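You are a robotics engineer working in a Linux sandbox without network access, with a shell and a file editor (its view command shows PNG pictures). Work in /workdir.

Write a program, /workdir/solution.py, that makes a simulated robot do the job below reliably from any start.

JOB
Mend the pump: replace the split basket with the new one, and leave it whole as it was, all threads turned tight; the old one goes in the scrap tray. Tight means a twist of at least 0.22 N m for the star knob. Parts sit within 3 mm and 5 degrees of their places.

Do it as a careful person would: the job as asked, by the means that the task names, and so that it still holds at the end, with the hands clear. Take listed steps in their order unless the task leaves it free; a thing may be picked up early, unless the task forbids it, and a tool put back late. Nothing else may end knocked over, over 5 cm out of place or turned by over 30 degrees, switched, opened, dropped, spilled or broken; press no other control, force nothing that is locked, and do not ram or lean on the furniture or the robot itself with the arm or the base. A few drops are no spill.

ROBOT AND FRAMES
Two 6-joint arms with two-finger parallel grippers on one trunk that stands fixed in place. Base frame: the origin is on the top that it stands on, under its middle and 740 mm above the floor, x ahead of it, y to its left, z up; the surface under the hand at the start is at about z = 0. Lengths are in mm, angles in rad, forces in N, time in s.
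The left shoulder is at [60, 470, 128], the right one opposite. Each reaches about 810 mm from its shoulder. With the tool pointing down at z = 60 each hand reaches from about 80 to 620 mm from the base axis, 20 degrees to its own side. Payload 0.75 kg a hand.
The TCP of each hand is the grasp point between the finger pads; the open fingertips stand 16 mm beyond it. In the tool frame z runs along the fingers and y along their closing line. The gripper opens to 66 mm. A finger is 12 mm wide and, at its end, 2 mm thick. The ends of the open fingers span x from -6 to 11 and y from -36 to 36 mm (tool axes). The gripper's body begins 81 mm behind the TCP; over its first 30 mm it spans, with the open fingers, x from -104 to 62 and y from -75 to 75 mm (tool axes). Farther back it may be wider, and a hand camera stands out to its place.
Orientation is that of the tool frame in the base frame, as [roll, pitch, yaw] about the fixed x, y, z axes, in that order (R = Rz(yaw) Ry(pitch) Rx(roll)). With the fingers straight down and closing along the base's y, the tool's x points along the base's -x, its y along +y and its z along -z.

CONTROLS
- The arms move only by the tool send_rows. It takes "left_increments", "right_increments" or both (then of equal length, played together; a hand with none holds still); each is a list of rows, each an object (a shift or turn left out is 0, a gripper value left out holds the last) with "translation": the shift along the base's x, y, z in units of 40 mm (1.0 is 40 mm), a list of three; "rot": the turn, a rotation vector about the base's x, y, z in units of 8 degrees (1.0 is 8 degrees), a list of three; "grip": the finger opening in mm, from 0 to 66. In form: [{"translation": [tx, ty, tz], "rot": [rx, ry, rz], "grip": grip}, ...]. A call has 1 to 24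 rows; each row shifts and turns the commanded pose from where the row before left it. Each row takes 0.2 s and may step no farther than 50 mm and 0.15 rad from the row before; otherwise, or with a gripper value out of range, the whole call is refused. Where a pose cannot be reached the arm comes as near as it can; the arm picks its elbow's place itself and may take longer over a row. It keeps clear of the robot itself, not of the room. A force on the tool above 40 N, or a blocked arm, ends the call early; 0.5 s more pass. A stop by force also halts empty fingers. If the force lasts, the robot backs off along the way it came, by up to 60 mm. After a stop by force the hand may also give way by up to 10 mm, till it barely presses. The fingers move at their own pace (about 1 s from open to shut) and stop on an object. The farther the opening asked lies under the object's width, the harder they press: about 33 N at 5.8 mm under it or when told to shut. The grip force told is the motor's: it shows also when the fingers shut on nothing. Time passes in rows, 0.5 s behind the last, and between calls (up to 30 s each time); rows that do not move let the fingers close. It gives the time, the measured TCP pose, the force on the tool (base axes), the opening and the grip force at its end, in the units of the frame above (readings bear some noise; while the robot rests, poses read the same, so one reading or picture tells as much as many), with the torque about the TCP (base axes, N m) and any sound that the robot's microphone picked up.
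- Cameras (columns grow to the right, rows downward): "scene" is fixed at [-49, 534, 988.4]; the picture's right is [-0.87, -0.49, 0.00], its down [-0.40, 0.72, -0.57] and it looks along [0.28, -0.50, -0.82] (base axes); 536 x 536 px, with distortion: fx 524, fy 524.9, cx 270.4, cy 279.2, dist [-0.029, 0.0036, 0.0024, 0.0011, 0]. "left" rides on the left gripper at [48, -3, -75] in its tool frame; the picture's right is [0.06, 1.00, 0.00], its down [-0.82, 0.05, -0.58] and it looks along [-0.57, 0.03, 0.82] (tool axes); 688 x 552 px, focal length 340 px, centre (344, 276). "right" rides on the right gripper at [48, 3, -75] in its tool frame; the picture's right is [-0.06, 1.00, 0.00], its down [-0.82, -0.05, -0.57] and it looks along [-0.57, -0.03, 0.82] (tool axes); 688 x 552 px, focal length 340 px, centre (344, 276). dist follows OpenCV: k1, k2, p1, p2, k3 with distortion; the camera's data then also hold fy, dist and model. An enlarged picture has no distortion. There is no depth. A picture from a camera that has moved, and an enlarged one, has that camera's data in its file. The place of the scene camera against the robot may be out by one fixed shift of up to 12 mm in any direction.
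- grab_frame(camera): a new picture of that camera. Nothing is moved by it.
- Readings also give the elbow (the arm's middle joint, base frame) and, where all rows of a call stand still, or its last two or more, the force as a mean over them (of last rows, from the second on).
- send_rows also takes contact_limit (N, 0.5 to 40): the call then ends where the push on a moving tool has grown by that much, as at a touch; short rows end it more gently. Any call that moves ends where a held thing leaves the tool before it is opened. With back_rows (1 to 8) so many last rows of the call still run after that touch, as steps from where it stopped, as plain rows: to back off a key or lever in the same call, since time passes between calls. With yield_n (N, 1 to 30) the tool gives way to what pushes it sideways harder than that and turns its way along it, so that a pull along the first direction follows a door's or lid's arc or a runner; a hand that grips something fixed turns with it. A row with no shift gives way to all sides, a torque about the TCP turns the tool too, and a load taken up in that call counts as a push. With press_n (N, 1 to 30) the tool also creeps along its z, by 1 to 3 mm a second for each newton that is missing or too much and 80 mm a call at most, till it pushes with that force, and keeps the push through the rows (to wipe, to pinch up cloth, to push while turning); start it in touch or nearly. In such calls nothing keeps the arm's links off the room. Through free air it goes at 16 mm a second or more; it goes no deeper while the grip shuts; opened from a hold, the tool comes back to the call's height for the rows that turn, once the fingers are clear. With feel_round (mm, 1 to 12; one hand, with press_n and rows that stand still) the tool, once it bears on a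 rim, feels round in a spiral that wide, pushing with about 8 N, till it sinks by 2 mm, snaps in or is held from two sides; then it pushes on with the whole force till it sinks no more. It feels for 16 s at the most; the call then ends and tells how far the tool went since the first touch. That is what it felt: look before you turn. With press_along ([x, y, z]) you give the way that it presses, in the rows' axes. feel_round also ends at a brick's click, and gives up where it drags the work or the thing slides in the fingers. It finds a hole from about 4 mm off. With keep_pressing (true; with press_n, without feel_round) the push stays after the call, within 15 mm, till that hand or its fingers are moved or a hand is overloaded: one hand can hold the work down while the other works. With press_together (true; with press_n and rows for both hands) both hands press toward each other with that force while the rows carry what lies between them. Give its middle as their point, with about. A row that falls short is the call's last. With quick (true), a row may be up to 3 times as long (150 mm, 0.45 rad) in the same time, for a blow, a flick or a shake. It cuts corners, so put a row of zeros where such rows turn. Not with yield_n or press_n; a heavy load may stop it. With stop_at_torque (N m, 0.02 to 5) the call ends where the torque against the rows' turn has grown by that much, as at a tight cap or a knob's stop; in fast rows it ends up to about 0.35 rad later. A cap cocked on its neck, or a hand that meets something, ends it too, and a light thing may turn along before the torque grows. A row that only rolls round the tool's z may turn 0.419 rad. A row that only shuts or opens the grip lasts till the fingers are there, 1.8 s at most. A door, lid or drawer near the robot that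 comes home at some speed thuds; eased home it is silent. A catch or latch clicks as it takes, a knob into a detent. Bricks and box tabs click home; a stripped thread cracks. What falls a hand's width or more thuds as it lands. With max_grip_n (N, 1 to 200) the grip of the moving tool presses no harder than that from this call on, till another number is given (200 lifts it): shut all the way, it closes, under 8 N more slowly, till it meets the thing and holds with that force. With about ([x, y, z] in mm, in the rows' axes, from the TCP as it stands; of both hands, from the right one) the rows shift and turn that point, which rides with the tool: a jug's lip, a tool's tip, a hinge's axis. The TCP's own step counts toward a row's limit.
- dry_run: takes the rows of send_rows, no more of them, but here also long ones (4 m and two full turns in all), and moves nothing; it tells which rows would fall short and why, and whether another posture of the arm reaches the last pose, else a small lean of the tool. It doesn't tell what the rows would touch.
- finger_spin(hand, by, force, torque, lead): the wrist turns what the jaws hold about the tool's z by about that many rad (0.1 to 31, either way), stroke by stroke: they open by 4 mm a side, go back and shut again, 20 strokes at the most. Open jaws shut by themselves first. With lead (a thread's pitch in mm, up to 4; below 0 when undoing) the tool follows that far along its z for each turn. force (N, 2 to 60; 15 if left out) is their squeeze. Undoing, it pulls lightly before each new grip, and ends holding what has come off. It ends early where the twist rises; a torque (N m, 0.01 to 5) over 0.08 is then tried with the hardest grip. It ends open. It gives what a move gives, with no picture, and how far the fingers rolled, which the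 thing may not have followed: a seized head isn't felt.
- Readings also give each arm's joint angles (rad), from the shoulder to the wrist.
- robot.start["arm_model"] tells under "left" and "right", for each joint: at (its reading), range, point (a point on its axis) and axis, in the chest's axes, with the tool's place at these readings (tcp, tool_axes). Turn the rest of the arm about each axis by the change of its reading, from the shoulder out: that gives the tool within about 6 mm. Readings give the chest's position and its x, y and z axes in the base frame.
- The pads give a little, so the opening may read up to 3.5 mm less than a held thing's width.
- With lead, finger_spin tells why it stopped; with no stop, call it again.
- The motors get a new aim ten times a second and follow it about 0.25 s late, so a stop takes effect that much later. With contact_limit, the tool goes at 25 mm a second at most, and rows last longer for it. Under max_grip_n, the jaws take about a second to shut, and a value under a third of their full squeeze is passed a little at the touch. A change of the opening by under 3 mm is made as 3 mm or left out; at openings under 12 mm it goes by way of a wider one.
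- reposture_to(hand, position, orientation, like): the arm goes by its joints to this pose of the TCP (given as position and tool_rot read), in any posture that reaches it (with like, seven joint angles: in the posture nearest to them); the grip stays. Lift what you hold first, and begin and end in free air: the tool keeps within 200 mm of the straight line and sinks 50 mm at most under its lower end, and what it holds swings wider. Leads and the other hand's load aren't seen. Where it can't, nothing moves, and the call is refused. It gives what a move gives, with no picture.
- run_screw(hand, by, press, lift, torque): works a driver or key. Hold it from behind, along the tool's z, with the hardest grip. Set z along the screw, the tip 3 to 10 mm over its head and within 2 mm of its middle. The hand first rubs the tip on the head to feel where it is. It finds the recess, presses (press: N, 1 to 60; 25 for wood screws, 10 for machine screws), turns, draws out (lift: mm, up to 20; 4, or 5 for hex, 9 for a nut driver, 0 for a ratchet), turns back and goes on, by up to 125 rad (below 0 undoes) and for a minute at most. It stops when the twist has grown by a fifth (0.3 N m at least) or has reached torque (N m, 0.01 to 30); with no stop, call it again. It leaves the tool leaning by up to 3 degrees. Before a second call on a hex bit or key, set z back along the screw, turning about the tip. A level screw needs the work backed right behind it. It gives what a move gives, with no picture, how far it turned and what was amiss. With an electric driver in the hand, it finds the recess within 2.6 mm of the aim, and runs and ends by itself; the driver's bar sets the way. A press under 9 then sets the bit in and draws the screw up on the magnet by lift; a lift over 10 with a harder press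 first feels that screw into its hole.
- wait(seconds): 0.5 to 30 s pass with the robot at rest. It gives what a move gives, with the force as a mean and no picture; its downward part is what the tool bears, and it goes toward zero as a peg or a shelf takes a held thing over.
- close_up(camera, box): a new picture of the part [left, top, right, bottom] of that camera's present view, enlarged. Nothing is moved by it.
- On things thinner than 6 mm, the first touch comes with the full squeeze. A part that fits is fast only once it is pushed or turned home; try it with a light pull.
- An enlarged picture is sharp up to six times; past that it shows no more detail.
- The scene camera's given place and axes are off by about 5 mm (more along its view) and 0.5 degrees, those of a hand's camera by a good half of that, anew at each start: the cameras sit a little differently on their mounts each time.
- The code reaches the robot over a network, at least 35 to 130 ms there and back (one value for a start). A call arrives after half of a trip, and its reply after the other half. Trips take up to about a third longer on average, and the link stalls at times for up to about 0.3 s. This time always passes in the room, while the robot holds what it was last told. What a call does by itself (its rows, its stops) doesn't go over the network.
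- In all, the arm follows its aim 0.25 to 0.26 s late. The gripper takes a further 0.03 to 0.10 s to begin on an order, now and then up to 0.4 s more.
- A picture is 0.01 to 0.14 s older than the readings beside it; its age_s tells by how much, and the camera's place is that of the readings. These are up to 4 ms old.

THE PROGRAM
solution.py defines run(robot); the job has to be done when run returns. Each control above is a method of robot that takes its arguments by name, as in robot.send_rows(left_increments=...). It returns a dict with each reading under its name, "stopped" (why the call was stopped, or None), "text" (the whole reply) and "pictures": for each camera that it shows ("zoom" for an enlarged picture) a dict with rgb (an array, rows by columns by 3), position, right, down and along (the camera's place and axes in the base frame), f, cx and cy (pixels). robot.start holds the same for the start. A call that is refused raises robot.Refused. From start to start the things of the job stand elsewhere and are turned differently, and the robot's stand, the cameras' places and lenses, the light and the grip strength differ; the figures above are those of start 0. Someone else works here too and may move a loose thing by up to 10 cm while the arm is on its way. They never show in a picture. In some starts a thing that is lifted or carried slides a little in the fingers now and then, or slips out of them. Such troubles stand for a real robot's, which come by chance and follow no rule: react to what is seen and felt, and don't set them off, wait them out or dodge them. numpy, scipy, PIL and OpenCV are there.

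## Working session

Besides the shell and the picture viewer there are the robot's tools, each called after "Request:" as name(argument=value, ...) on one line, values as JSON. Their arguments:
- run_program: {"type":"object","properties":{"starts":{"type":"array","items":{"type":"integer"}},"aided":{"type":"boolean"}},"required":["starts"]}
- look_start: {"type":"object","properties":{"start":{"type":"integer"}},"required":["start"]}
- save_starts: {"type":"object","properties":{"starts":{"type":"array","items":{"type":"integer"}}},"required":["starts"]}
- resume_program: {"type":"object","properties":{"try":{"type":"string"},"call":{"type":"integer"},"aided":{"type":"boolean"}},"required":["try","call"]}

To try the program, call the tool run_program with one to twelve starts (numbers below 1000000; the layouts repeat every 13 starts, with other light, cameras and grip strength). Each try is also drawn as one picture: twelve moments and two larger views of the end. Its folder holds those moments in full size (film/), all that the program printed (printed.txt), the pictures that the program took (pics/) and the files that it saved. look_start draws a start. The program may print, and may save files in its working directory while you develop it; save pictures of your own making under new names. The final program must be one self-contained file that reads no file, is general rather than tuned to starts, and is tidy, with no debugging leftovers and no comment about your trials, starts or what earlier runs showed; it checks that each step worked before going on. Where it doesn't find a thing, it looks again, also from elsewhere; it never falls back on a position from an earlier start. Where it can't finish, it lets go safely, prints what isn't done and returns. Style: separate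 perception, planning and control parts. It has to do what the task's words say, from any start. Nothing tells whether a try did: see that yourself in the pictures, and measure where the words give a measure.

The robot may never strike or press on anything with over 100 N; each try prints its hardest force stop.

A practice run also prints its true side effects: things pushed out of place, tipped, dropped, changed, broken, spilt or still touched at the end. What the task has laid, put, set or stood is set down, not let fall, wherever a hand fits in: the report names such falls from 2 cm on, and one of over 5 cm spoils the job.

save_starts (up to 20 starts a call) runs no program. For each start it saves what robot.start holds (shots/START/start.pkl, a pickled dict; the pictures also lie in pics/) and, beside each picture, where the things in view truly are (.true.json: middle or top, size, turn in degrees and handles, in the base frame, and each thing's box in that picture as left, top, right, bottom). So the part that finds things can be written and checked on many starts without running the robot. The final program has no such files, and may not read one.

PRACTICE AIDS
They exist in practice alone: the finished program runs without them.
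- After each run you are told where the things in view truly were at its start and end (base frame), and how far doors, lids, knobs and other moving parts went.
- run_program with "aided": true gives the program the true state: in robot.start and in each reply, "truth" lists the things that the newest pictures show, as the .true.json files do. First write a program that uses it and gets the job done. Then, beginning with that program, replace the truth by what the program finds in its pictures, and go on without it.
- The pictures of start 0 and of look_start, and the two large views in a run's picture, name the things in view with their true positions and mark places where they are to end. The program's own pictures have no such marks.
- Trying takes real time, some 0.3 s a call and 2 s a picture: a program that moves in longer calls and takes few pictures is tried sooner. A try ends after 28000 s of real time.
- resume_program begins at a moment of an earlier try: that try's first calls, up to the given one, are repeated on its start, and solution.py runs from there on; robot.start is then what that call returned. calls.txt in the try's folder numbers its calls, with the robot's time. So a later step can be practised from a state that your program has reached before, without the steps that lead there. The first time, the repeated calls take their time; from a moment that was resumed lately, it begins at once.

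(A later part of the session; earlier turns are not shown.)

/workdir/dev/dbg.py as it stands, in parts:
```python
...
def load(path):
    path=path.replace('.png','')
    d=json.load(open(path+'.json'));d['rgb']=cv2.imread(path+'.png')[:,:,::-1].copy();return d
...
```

```bash
cd /workdir && cat src/k_arm.py dev/x.py dev/env.py dev/dbg.py dev/ld.py dev/plansim.py dev/e9.py
```

```text
# =============================================================================
# Control: one arm
# =============================================================================


class Mishap(Exception):
    """Something went wrong that another try may put right."""


class Failure(Exception):
    """The job can't go on."""


class Friction:
    """Learns where each joint comes to rest against its aim.

    A Kalman filter for each joint: an offset, a sag under the arm's weight, and the
    slack by which the joint trails its aim in the direction in which it last moved.
    """

    SIZE = np.array([1.2, 3.0, 2.0, 1.3, 1.5, 1.3]) / 1000   # scatter of a joint's stopping place, rad

    def __init__(self):
        self.state = np.array([[0, 0, 3], [4, 10, 17], [3, 3, 7], [0, 0, 3], [0, 0, 4], [0, 0, 3.5]]) / 1000
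        self.doubt = np.array([np.diag((size * np.array([1.5, 1.5, 1.5])) ** 2) for size in self.SIZE])

    @staticmethod
    def terms(burden, way):
        return np.c_[np.ones(6), burden / 500, -way]

    def lag(self, burden, way):
        return (self.state * self.terms(burden, way)).sum(1)

    def learn(self, burden, way, miss, travel):
        self.doubt[:, 0, 0] += self.SIZE ** 2 * (0.15 + min(travel, 1.0))
        self.doubt[:, 2, 2] += self.SIZE ** 2 * 0.02
        for joint in np.flatnonzero(way):
            terms = self.terms(burden, way)[joint]
            shared = self.doubt[joint] @ terms
            gain = shared / (terms @ shared + self.SIZE[joint] ** 2)
            self.state[joint] += gain * np.clip(miss[joint], -0.015, 0.015)
            self.doubt[joint] -= np.outer(gain, shared)


class Arm:
    """Moves one arm in true poses, making up for its joints' friction and its pose error."""

    def __init__(self, robot, side):
        self.robot, self.side = robot, side
        self.chain = Chain(robot.start, side)
        self.error = HandError(self.chain)
        self.friction = Friction()
        self.reply = robot.start
        self.mount = inverse(self.read) @ View(robot.start["pictures"][side]).frame   # of the camera
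        self.mount_known = False
        self.aim = None     # the commanded pose, while it is known
        self.load = 0.0     # weight in the hand, N

    # --- readings ---

    def reading(self, name):
        return self.reply[f"{self.side}_{name}"]

    @property
    def read(self):
        return pose(self.reading("position"), Rotation.from_euler("xyz", self.reading("tool_rot")).as_matrix())

    @property
    def q(self):
        return self.chain.angles(self.read)

    @property
    def opening(self):
        return self.reading("gripper_width")

    @property
    def twist(self):
        """The torque that the hand exerts about its fingers' direction."""
        return -float(self.read[:3, 2] @ self.reading("torque"))

    @property
    def tool(self):
        """The true pose of the tool, as well as it is known."""
        read = self.read
        return nudge(self.error.at(self.q, self.load), read[:3, 3]) @ read

    def to_read(self, tool):
        """What the motors read when the tool truly is at this pose."""
        read = tool
        for _ in range(3):
            error = self.error.at(self.chain.angles(read), self.load)
            read = pose(tool[:3, 3] - error[:3], rotation(-error[3:]) @ tool[:3, :3])
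        return read

    # --- commands ---

    def send(self, steps, grip=None, **options):
        """Play pose steps as rows, after a row that sets the grip; tells whether a torque limit ended them."""
        rows = [{"translation": [float(v) for v in step[:3] / 40], "rot": [float(v) for v in step[3:] / (8 * DEG)]}
                for step in steps]
        if grip is not None:
            rows.insert(0, {"grip": float(grip)})
        for step in steps:
            self.aim = nudge(step, self.aim[:3, 3]) @ self.aim
        for first in range(0, len(rows), 24):
            self.reply = self.robot.send_rows(**{f"{self.side}_increments": rows[first:first + 24]}, **options)
            stopped, short = self.reply["stopped"], any("out of reach" in key for key in self.reply)
            if stopped or short:
                self.aim = None
                if stopped and "stop_at_torque" in options and "torque" in stopped:
                    return True
                raise Mishap(stopped or f"the {self.side} arm fell short")
        return False

    def sync(self):
        """Give the arm an absolute aim where it is, if its commanded pose is not known."""
        if self.aim is None:
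            self.aim = self.chain.tool(self.q - self.friction.lag(self.chain.burden(self.q), np.zeros(6)))
            angles = Rotation.from_matrix(self.aim[:3, :3]).as_euler("xyz")
            with suppress(self.robot.Refused):
                self.reply = self.robot.reposture_to(hand=self.side, position=self.aim[:3, 3].tolist(),
                                                     orientation=angles.tolist(), like=list(self.reading("joint angles")))

    def drive(self, postures, free=True):
        """Go through joint angles, one set a row, each joint's aim leading it by its slack.

        The lead is taken out at the end, or the joints would creep on. In free air
        their friction is learnt from where they end.
        """
        self.sync()
        begin = due = self.q
        aims, way = [], np.zeros(6)
        for wanted in postures:
            moves = np.abs(wanted - due) > 0.0006
            way, due = np.where(moves, np.sign(wanted - due), way), np.where(moves, wanted, due)
            aims.append(due - self.friction.lag(self.chain.burden(due), way))
        burden, before, steps = self.chain.burden(due), self.aim, []
        for aim in aims + aims[-1:] + [due - self.friction.lag(burden, np.zeros(6))]:
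            after = self.chain.tool(self.chain.allowed(aim))
            step = difference(after, before)
            parts = math.ceil(max(length(step[:3]) / 48, length(step[3:]) / 0.145, 1e-9))
            steps += [step / parts] * parts
            before = after
        self.send(steps)
        if free and np.abs(self.q - due).max() > 0.04:
            self.aim = None
        elif free:
            self.friction.learn(burden, way, self.q - due, length((due - begin)[1:3]))

    @staticmethod
    def shares(change, pace):
        """How far along a move each row ends, with a soft start and stop."""
        count = max(1, math.ceil(1.3 * max(length(change[:3]) / pace, length(change[3:]) / min(0.14, pace / 150))))
        shares = np.arange(1, count + 1) / count
        return shares - 0.05 * np.sin(TURN * shares)

    def glide(self, goal, pace=12.0, free=True):
        """Move the tool straight to a true pose, at most pace mm a row."""
        begin = self.read
        change = difference(self.to_read(goal), begin)
        self.drive([self.chain.angles(nudge(change * share, begin[:3, 3]) @ begin) for share in self.shares(change, pace)], free)

    def sweep(self, goals, pace=38.0):
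        """Go by the joints through true poses."""
        postures = [self.q]
        for goal in goals:
            begin, end = postures[-1], self.chain.angles(self.to_read(goal))
            change = self.chain.jacobian((begin + end) / 2) @ (end - begin)
            postures += [begin + (end - begin) * share for share in self.shares(change, pace)]
        self.drive(postures[1:])

    def trim(self, goal, point=(0, 0, 0), free=True):
        """Make a small move to a true pose, with most care for a point of the tool.

        A big joint that has little to do stays put and the wrist makes up for it.
        """
        q = self.q
        wanted = self.chain.angles(self.to_read(goal)) - q
        held = np.abs(wanted) < [0.003, 0.004, 0.003, 0, 0, 0]
        jacobian = self.chain.jacobian(q)
        jacobian[:3] += np.cross(jacobian[3:].T, goal[:3, :3] @ point).T
        jacobian *= np.array([1, 1, 0.3, 50, 50, 90])[:, None]
        change = np.zeros(6)
        change[~held] = np.linalg.lstsq(jacobian[:, ~held], jacobian @ wanted, rcond=0.02)[0]
        self.drive([q + change / 2, q + change], free)

    def is_at(self, goal, within, point=(0, 0, 0)):
        """Whether a point of the tool is within so many mm of its place sideways, and the rest near enough."""
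        tool = self.tool
        miss, turn = transform(goal, point) - transform(tool, point), difference(goal, tool)[3:]
        return (length(miss[:2]) < within and abs(miss[2]) < within + 1.2
                and abs(turn[2]) < within / 90 and length(turn[:2]) < (0.6 + within / 2) * DEG)

    def settle(self, goal, within=1.0, point=(0, 0, 0), tries=6):
        """Creep up to a true pose."""
        for _ in range(tries):
            if self.is_at(goal, within, point):
                return
            if length(goal[:3, 3] - self.tool[:3, 3]) > 8:
                self.glide(goal)
            else:
                self.trim(goal, point)

    def relax(self):
        """Stop pressing."""
        self.drive([self.q], free=False)

    def roll(self, angle, pace=0.41, **options):
        """Turn the wrist alone about the tool's z; tells whether a torque limit ended that."""
        self.sync()
        count = max(1, math.ceil(abs(angle) / pace))
        return self.send([np.r_[0, 0, 0, self.aim[:3, 2] * angle / count]] * count, **options)

    def grip(self, opening, force=200):
        self.send([], grip=opening, max_grip_n=force)
        return self.opening

    # --- camera ---

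    def view(self):
        """A new picture from the hand's camera, with the fingers masked out."""
        picture = self.robot.grab_frame(camera=self.side)["pictures"][self.side]
        if not self.mount_known and self.opening > 45 and not self.load:
            self.calibrate(picture)
        tool = self.tool
        view = View(picture, tool @ self.mount)
        mask_fingers(view, tool, self.opening)
        return view

    def calibrate(self, picture):
        """Find how the camera sits on the hand from the outline of the open fingers."""
        fit = search_shape(View(picture, self.mount), finger_shape(self.opening), np.eye(4),
                           spread(2.5, 2.5, 2.5, 0.3, 0.3, 0.3), radius=24)
        if fit.support > 0.6:
            self.mount, self.mount_known = inverse(fit.frame) @ self.mount, fit.support > 0.88

    def match(self, view, shape, frame, drift, others=()):
        """Fit an upright shape in the hand's picture.

        drift (mm, degrees) is how far the thing may lie from frame on its level. Gives the
        fit and the covariances of the hand's error and of the drift, about the TCP.
        """
        pivot = self.tool[:3, 3]
        own = self.error.doubt(self.q, self.load) + spread(0.3, 0.3, 0.3, 0.1, 0.1, 0.1)
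        lever = np.eye(6)
        lever[:3, 3:] = np.cross(np.eye(3), pivot - frame[:3, 3]).T
        loose = lever @ spread(drift[0], drift[0], 0, 0, 0, drift[1]) @ lever.T
        depth = max(80.0, view.project(transform(frame, shape.edges[:, :3].mean(0)))[1])
        radius = 1000 * math.sqrt(np.trace(own[3:, 3:])) + 1000 * math.sqrt(np.trace((own + loose)[:3, :3]) / 3) / depth
        return search_shape(view, shape, frame, 2 * own + loose, pivot, others, int(np.clip(radius, 9, 120))), own, loose

    def locate(self, view, shape, frame, drift, others=()):
        """The frame of an upright shape in the hand's picture, or None where it isn't within the drift.

        What is seen is shared between the thing's place and the hand's error, and the
        view's own pose is corrected.
        """
        tool = self.tool
        fit, own, loose = self.match(view, shape, frame, drift, others)
        if not fit.is_good(0.55):
            return None
        noise = np.linalg.inv(fit.information / 3 + np.linalg.inv(100 * (own + loose))) + spread(0.15, 0.15, 0.15, 0.05, 0.05, 0.05)
        seen = difference(fit.frame @ inverse(frame) @ tool, tool)
        share = np.linalg.solve(own + loose + noise, seen)
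        if seen @ share > 40:
            return None
        self.error.learn(self.q, self.load, difference(frame @ inverse(fit.frame) @ tool, self.read), noise + loose)
        view.frame = self.tool @ self.mount
        return levelled(nudge(loose @ share, tool[:3, 3]) @ frame, frame[2, 3])

import pickle,time
np.set_printoptions(precision=1,suppress=True,linewidth=200)
class Rec:
    """logs calls; keeps notes in a file instead of stdout"""
    def __init__(s,robot):
        s.r=robot;s.start=robot.start;s.Refused=robot.Refused;s.log=[];s.truth=robot.start.get('truth');s.np=0
    def __getattr__(s,name):
        f=getattr(s.r,name)
        def g(**k):
            r=f(**k)
            if 'truth' in r:s.truth=r['truth']
            s.log.append((name,k,{a:(b if a!='pictures' else {c:{x:y for x,y in p.items() if x!='rgb'} for c,p in b.items()}) for a,b in r.items()},None,None))
            return r
        return g
    def save(s): pickle.dump(s.log,open('log.pkl','wb'))
NOTE=open('notes.txt','w')
def note(*a): print(*a,file=NOTE,flush=True)
def things(R,name): return [t for t in R.truth if t['name']==name and 'centre' in t]
def tinfo(R,name): return [(t['centre'],t['yaw'],t['tilt']) for t in things(R,name)]
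def show(a,tag,goal=None):
    d='' if goal is None else np.r_[difference(a.tool,goal)[:3],np.degrees(difference(a.tool,goal)[3:])]
    note(len(a.robot.log),tag,'p',a.tool[:3,3],d,'F',a.reading('force'),'T',a.reading('torque'),'w',a.opening,a.reading('finger_force'),a.reply['stopped'] or '',[l for l in a.reply['text'].split('\n') if not l.startswith(('left','right','t:','chest'))] or '')
def true_pump(R):
    k=things(R,'strainer lid')[0];return upright(*k['centre'][:2],0,k['yaw']*DEG)
def whole(knobs=(-1,1),bar=True,lid=True):
    sh=PUMP
    if lid: sh=sh+LID.moved((0,0,LID_Z))
    if bar: sh=sh+BAR.turned().moved((0,0,BAR_Z))
    for s in knobs: sh=sh+KNOB.moved((0,s*STUD_Y,KNOB_Z))
    return sh
def at(point,heading,tilt,g=(2.5,0,3)):
    R=pointing(heading,tilt);return pose(np.array(point)-R@np.array(g,float),R)
def run(robot):
    R=Rec(robot)
    try: main(R)
    finally: R.save()
def cam_at(point,heading,tilt,dist,row=170):
    """tool pose from which the camera sees point at that picture row"""
    R=pointing(heading,tilt);ang=35*DEG+math.atan((276-row)/340)
    return pose(np.array(point)-R@(np.array([48,0,-75])+dist*np.array([-math.sin(ang),0,math.cos(ang)])),R)
def keep(name,obj):
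    pickle.dump(obj,open(name+'.pkl','wb'))
import glob
for _f in sorted(glob.glob('/workdir/src/*.py'))+['/workdir/dev/dbg.py','/workdir/dev/bundle.py']:
    exec(compile(open(_f).read(),_f,'exec'))
import json,pickle,glob,os,cv2,numpy as np
np.set_printoptions(precision=2,suppress=True,linewidth=200)
def load(path):
    path=path.replace('.png','')
    d=json.load(open(path+'.json'));d['rgb']=cv2.imread(path+'.png')[:,:,::-1].copy();return d
COL=[(255,255,0),(0,255,0),(0,255,255),(255,0,255),(0,128,255)]
def draw(view,items,scale=1,gain=1.0):
    im=cv2.resize(np.clip(view.rgb*gain,0,255).astype(np.uint8),None,fx=scale,fy=scale,interpolation=cv2.INTER_CUBIC)
    for it in items:
        shape,frame=it[:2];others=it[2] if len(it)>2 else ()
        e=visible_edges(view,shape,frame,others)
        if not len(e):continue
        px,n=edge_pixels(view,e,frame)
        for p,c in zip(px,e[:,9]):
            q=(p+.5)*scale-.5
            cv2.circle(im,(int(round(q[0]*16)),int(round(q[1]*16))),12,COL[int(c)],-1,cv2.LINE_AA,4)
    return im
def sheet(ims,path='/tmp/a.png',cols=3,scale=1.0):
    if scale!=1: ims=[cv2.resize(i,None,fx=scale,fy=scale,interpolation=cv2.INTER_AREA) for i in ims]
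    h=max(i.shape[0] for i in ims);w=max(i.shape[1] for i in ims);cols=min(cols,len(ims))
    W=np.zeros((h*((len(ims)+cols-1)//cols),w*cols,3),np.uint8)
    for j,i in enumerate(ims): W[(j//cols)*h:(j//cols)*h+i.shape[0],(j%cols)*w:(j%cols)*w+i.shape[1]]=i
    cv2.imwrite(path,W[:,:,::-1])
def truth(s,name=None):
    T=json.load(open(f'/workdir/shots/{s}/pics/000_scene.true.json'));T=T if isinstance(T,list) else T['things']
    if name is None: return T
    k=[t for t in T if t['name']==name][0];return upright(*k.get('centre',k.get('top'))[:2],0,k['yaw']*DEG)
if os.path.exists('/tmp/a.png'): os.remove('/tmp/a.png')
exec(open('/workdir/dev/env.py').read())
def shots(run):
    S=pickle.load(open(run+'/shots.pkl','rb'));ps=[p for p in sorted(glob.glob(run+'/pics/*.png')) if not os.path.basename(p).startswith('000')]
    V=[]
    for s,p in zip(S,ps):
        v=View(load(p),s[3]@s[4]);mask_fingers(v,s[3],s[5]);V.append(v)
    return S,V
exec(open('/workdir/dev/env.py').read())
import time,sys
def setup(s):
    st=pickle.load(open(f'/workdir/shots/{s}/start.pkl','rb'));W=World();W.pump=truth(s,'strainer lid');W.new.frame=truth(s,'new basket');W.tray.frame=truth(s,'scrap tray')
    v=View(st['pictures']['scene']);f=search_shape(v,W.pump_shape(),W.pump,spread(15,15,.1,.01,.01,.01),radius=21);v.frame=W.pump@inverse(f.frame)@v.frame
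    W.table.observe(v,W.things());return W,Planner(W,{k:Chain(st,k) for k in('left','right')})
def sim(s,pre=None):
    W,P=setup(s);out=[];t0=time.time()
    if pre: pre(W)
    L=[t for t in truth(s) if t['name']=='leaflet'];leaf=Shape()
    for t in L: leaf=joined(box((-210,-96+z*.72,z),(210,97,z+20)) for z in range(0,260,20)).placed(upright(*t['centre'][:2],0,t['yaw']*DEG))
    worst=1e3;out.append(str(P.keep_berths([W.lid,W.bar]+W.knobs)))
    for part,goal in [(k,ANYWHERE) for k in W.knobs+[W.bar,W.lid]]+[(W.old,TRAY_PLACE)]+[(k,SEAT) for k in [W.new,W.lid,W.bar]+W.knobs]:
        for leg in range(3):
            c=P.carry(part,goal)
            if c is None: out.append(part.name+' NONE');return out
            src=W.frame_of(part);on=part.mount is not None
            dst=c.relay if c.relay is not None else P.places(c.side,part,c.hold,goal)[0][1];to=goal==SEAT and c.relay is None
            part.mount=part.frame=None
            a,b=shifted(src@inverse(c.hold),UP*lift_for(part,on)),shifted(dst@inverse(c.hold),UP*lift_for(part,to))
            pts=np.vstack([P.hands[part.kind],transform(c.hold,part.kind.shape.skin())])
            r=P.route(c.side,a,b,pts,W.things()+ROBOT);ch=P.chains[c.side]
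            if r:
                Q=[ch.angles(x) for x in [src@inverse(c.hold),a]+r+[dst@inverse(c.hold)]]
                worst=min([worst]+[leaf.gap(transform(ch.tool(q),pts)).min() for u,w in zip(Q,Q[1:]) for q in np.linspace(u,w,8)])
            if to: part.mount=inverse(W.pump)@dst
            else: part.frame=dst
            out.append(f"{part.name.split()[-1][:3]}:{c.side[0]}{tilt_of(c.hold)/DEG:.0f}c{c.cost:.0f}"+(f"@{dst[0,3]:.0f},{dst[1,3]:.0f}" if not to and goal!=TRAY_PLACE else '')+('R' if c.relay is not None else '')+f"/{len(r) if r else 'X'}")
            if c.relay is None:break
    return out+[f'leaf{worst:.0f}',f'{time.time()-t0:.0f}s']
if __name__=='__main__':
    for s in map(int,sys.argv[1:]): print(s,' '.join(sim(s)),flush=True)
def main(R):
    a=Arm(R,'left');note('mount',a.calibrate_mount(R.start['pictures']['left']));a.sync()
    b=Arm(R,'right');note('mount',b.calibrate_mount(R.start['pictures']['right']));b.sync()
    F=true_pump(R);G=(0,0,5);shots=[]
    def look(arm,sh,tag):
        v=arm.view();f=None
        if sh is not None:
            f=arm.locate(v,sh,F)[1];note(tag,'fit',round(f.support,2),f.count,arm.error.predict(arm.q,0)[0]*[1,1,1,57,57,57])
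        shots.append((tag,len(R.log),arm.side,arm.tool,arm.mount,arm.opening,f and f.frame));keep('shots',shots)
    head=bearing(F[:3,3]-a.chain.shoulder);hb=bearing(F[:3,3]-b.chain.shoulder)
    a.move(cam_at(transform(F,(0,0,200)),head,-10*DEG,280));look(a,whole(),'far')
    b.move(at((300,-330,400),hb,0));b.move(cam_at(transform(F,(0,0,200)),hb,0,330));look(b,whole(),'far b')
    N=np.array(things(R,'new basket')[0]['centre']);hn=bearing(N-b.chain.shoulder)
    b.move(at((300,-330,400),hb,0))
    for dh,t,d,row in((0,0,260,170),(50,0,200,170),(-50,0,200,170),(0,-25,170,200),(50,-25,130,200),(0,25,220,200)):
        g=cam_at(N+UP*50,hn+dh*DEG,t*DEG,d,row)
        if b.chain.ease(g)>0:b.move(g);look(b,None,'basket')
    b.move(at((300,-400,400),hb,0))
    left=[-1,1]
    for s,park in((1,(380,330)),(-1,(380,410))):
        K=transform(F,(0,84*s,244));head=bearing(K-a.chain.shoulder);roll=upright(0,0,0,2.7)
        a.grip(54);g=at(K+UP*45,head,0,G);a.move(g);a.roll(2.7);a.move(g@roll);show(a,'hover',g@roll);look(a,whole(left),'hover')
        g=at(K,head,0,G)@roll;a.move(g,pace=8);show(a,'down',g)
        for i in range(3):
            if a.settle(g,.8,1):break
            show(a,'settle',g)
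        for n in range(8):
            st=a.roll(-5.4 if n<7 else -2.7,grip=0,max_grip_n=20 if n==0 else 8)
            if st: show(a,'stroke');return
            if n==7:break
            a.roll(5.4,grip=54)
            K=K+UP*1.07;g=at(K,head,0,G)@roll;show(a,'back',g);a.settle(g,1.5,2)
        note(tinfo(R,'star knob'));look(a,None,'knob held')
        for i in range(3):
            a.move(shifted(a.tool,UP*5),pace=5,free=False);show(a,'lift');note(tinfo(R,'star knob'))
        a.grip(0,20);a.move(shifted(a.tool,UP*40));left.remove(s);look(a,whole(left),'knob lifted')
        hp=bearing(np.r_[park,0]-a.chain.shoulder)
        a.move(at((*park,300),hp,0,G));g=at((*park,21+12),hp,0,G);a.move(g);show(a,'over park',g);look(a,None,'knob over table')
        for i in range(5):
            g=shifted(g,-UP*4);a.move(g,pace=4,free=False);show(a,'set',g);note(tinfo(R,'star knob'))
        a.grip(54);a.move(shifted(a.tool,UP*50));look(a,None,'knob parked');a.move(at((*park,330),hp,0,G))
    for dh,t,d,row,y in((0,-15,170,200,84),(0,-15,170,200,-84),(50,10,170,200,84)):
        P=transform(F,(0,y,223));a.move(cam_at(P,bearing(P-a.chain.shoulder)+dh*DEG,t*DEG,d,row));look(a,whole([]),'bar')
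    hbar=yaw_of(F)+math.pi/2;head=bearing(F[:3,3]-a.chain.shoulder);hbar=head+wrap(hbar-head,math.pi)
    G=(2.5,0,13);g=at(transform(F,(0,0,209+3)),hbar,0,G:=(2.5,0,16));a.grip(46)
    a.move(shifted(g,UP*50));look(a,whole([]),'bar hover');a.move(g,pace=8);a.settle(g,.8);show(a,'bar',g);a.grip(0,30);show(a,'bar grip',g)
    for i in range(4):
        g=shifted(g,UP*5);a.move(g,pace=5,free=False);show(a,'lift',g);note(tinfo(R,'clamp bar'))
    a.move(shifted(g,UP*50));look(a,whole([],False),'bar lifted')
    park=(220,330);a.move(at((*park,300),0,0,G));g=at((*park,3+12),0,0,G);a.move(g);show(a,'over park',g);look(a,None,'bar over table')
    for i in range(5):
        g=shifted(g,-UP*4);a.move(g,pace=4,free=False);show(a,'set',g);note(tinfo(R,'clamp bar'))
    a.grip(54);a.move(shifted(a.tool,UP*80));look(a,None,'bar parked');a.move(at((*park,330),0,0,G))
    for dh,t,d,row,y in((0,-15,170,200,84),(0,-15,170,200,-84),(50,10,170,200,84),(0,-25,200,200,0)):
        P=transform(F,(0,y,223));a.move(cam_at(P,bearing(P-a.chain.shoulder)+dh*DEG,t*DEG,d,row));look(a,whole([],False),'lid')
    G=(2.5,0,7);g=at(transform(F,(0,0,200)),head,0,G);a.move(shifted(g,UP*50));look(a,whole([],False),'lid hover')
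    a.move(g,pace=8);a.settle(g,.8);show(a,'lid',g);a.grip(0,30);show(a,'lid grip',g)
    for i in range(5):
        g=shifted(g,UP*5);a.move(g,pace=5,free=False);show(a,'lift',g);note(tinfo(R,'strainer lid'))
    a.move(shifted(g,UP*80));look(a,whole([],False,False),'lid lifted')
    b.move(cam_at(transform(F,(0,0,230)),hb,20*DEG,330));look(b,whole([],False,False),'lid from b');b.move(at((300,-400,400),hb,0))
    park=(330,540);a.move(at((*park,320),0,0,G));g=at((*park,42+12),0,0,G);a.move(g);show(a,'over park',g);look(a,None,'lid over table')
    for i in range(5):
        g=shifted(g,-UP*4);a.move(g,pace=4,free=False);show(a,'set',g);note(tinfo(R,'strainer lid'))
    a.grip(54);a.move(shifted(a.tool,UP*80));look(a,None,'lid parked');a.move(at((*park,330),0,0,G))
    for dh,t,d,row in((0,0,260,170),(50,0,200,170),(-50,0,200,170),(0,-25,200,200),(50,-25,180,200)):
        P=transform(F,(0,0,180));a.move(cam_at(P,head+dh*DEG,t*DEG,d,row));look(a,whole([],False,False),'pot')
    a.robot=b.robot=None;keep('state',(a,b,F))
```

View /workdir/start0/pics/000_scene.png

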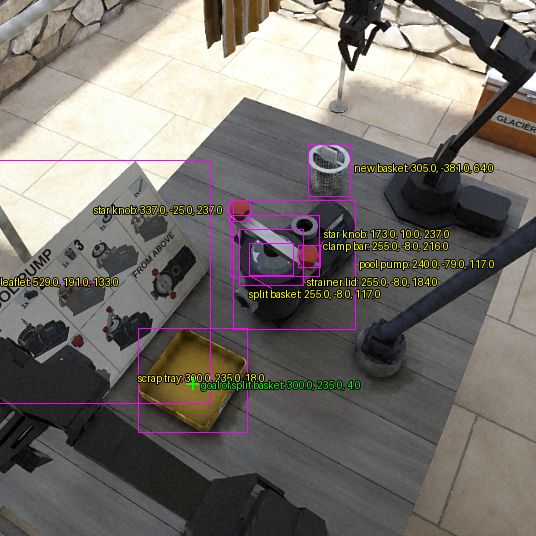

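```bash
cd /workdir && cat tools/mont.py && python tools/mont.py /tmp/m.png 4 0.75 $(for s in 1 2 3 4 5 6 7 8 9 10 11 12; do echo shots/$s/pics/000_scene.png; done) && python - <<'E'
import pickle
for s in range(16):
    st=pickle.load(open(f'/workdir/shots/{s}/start.pkl','rb'))
    print(s,st['left_position'],st['right_position'],[round(x) for x in st['pictures']['scene']['position']],st['chest position'])
print(st.keys())
E
```

```text
import sys
from PIL import Image
def mont(files,out,cols=3,scale=1.0):
    ims=[Image.open(f).convert('RGB') for f in files]
    ims=[i.resize((int(i.width*scale),int(i.height*scale)),Image.LANCZOS) for i in ims]
    w=max(i.width for i in ims);h=max(i.height for i in ims)
    rows=(len(ims)+cols-1)//cols
    W=Image.new('RGB',(w*min(cols,len(ims)),h*rows))
    for j,i in enumerate(ims): W.paste(i,((j%cols)*w,(j//cols)*h))
    W.save(out)
if __name__=='__main__':
    mont(sys.argv[4:],sys.argv[1],int(sys.argv[2]),float(sys.argv[3]))
0 [300.5, 470.4, 326.0] [300.3, -469.8, 326.0] [-49, 534, 988] [0.1, -0.2, 127.8]
1 [280.9, 217.0, 378.6] [300.6, -470.1, 326.3] [-182, -523, 1091] [-0.0, 0.1, 127.8]
2 [299.9, 470.2, 326.0] [293.5, -199.2, 377.7] [-261, -526, 849] [0.0, -0.0, 127.9]
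3 [300.4, 469.8, 326.2] [302.7, -185.1, 377.7] [-291, 727, 1354] [-0.1, -0.2, 128.1]
4 [300.1, 470.3, 325.8] [279.5, -218.7, 378.2] [-325, -795, 1233] [0.1, -0.1, 128.0]
5 [300.0, 470.4, 326.1] [294.5, -196.4, 378.6] [-225, 497, 1018] [0.0, 0.2, 127.8]
6 [300.1, 470.1, 326.0] [300.6, -469.9, 325.9] [-237, 511, 926] [0.0, 0.1, 128.3]
7 [300.3, 470.3, 326.3] [288.8, -204.9, 378.4] [-143, -523, 1012] [-0.1, -0.1, 128.1]
8 [300.3, 469.8, 325.7] [300.6, -469.9, 326.4] [-84, 592, 1037] [0.1, 0.1, 127.8]
9 [309.0, 282.3, 378.6] [300.6, -470.3, 326.2] [-332, 899, 1242] [-0.1, -0.2, 128.0]
10 [300.0, 469.9, 326.0] [265.2, -235.3, 378.0] [-431, -739, 1230] [0.1, -0.0, 127.8]
11 [289.0, 303.6, 378.9] [300.4, -470.2, 326.6] [795, -554, 823] [-0.0, -0.0, 127.9]
12 [294.5, 333.2, 379.2] [300.7, -470.3, 326.7] [-278, -720, 869] [-0.1, 0.2, 128.1]
13 [300.4, 470.0, 326.1] [300.1, -469.9, 326.1] [-372, 782, 1111] [-0.1, -0.1, 128.0]
14 [297.5, 193.1, 378.1] [300.6, -470.3, 326.1] [-94, 611, 1010] [-0.1, 0.0, 128.1]
15 [300.1, 470.1, 325.9] [300.9, -470.4, 326.1] [-152, -395, 1067] [0.1, 0.0, 128.1]
dict_keys(['stopped', 'text', 't', 'left_position', 'left_tool_rot', 'left_force', 'left_torque', 'left_gripper_width', 'left_finger_force', 'left_joint angles', 'left_elbow', 'right_position', 'right_tool_rot', 'right_force', 'right_torque', 'right_gripper_width', 'right_finger_force', 'right_joint angles', 'right_elbow', 'chest position', 'chest axes', 'pictures', 'arm_model'])
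```

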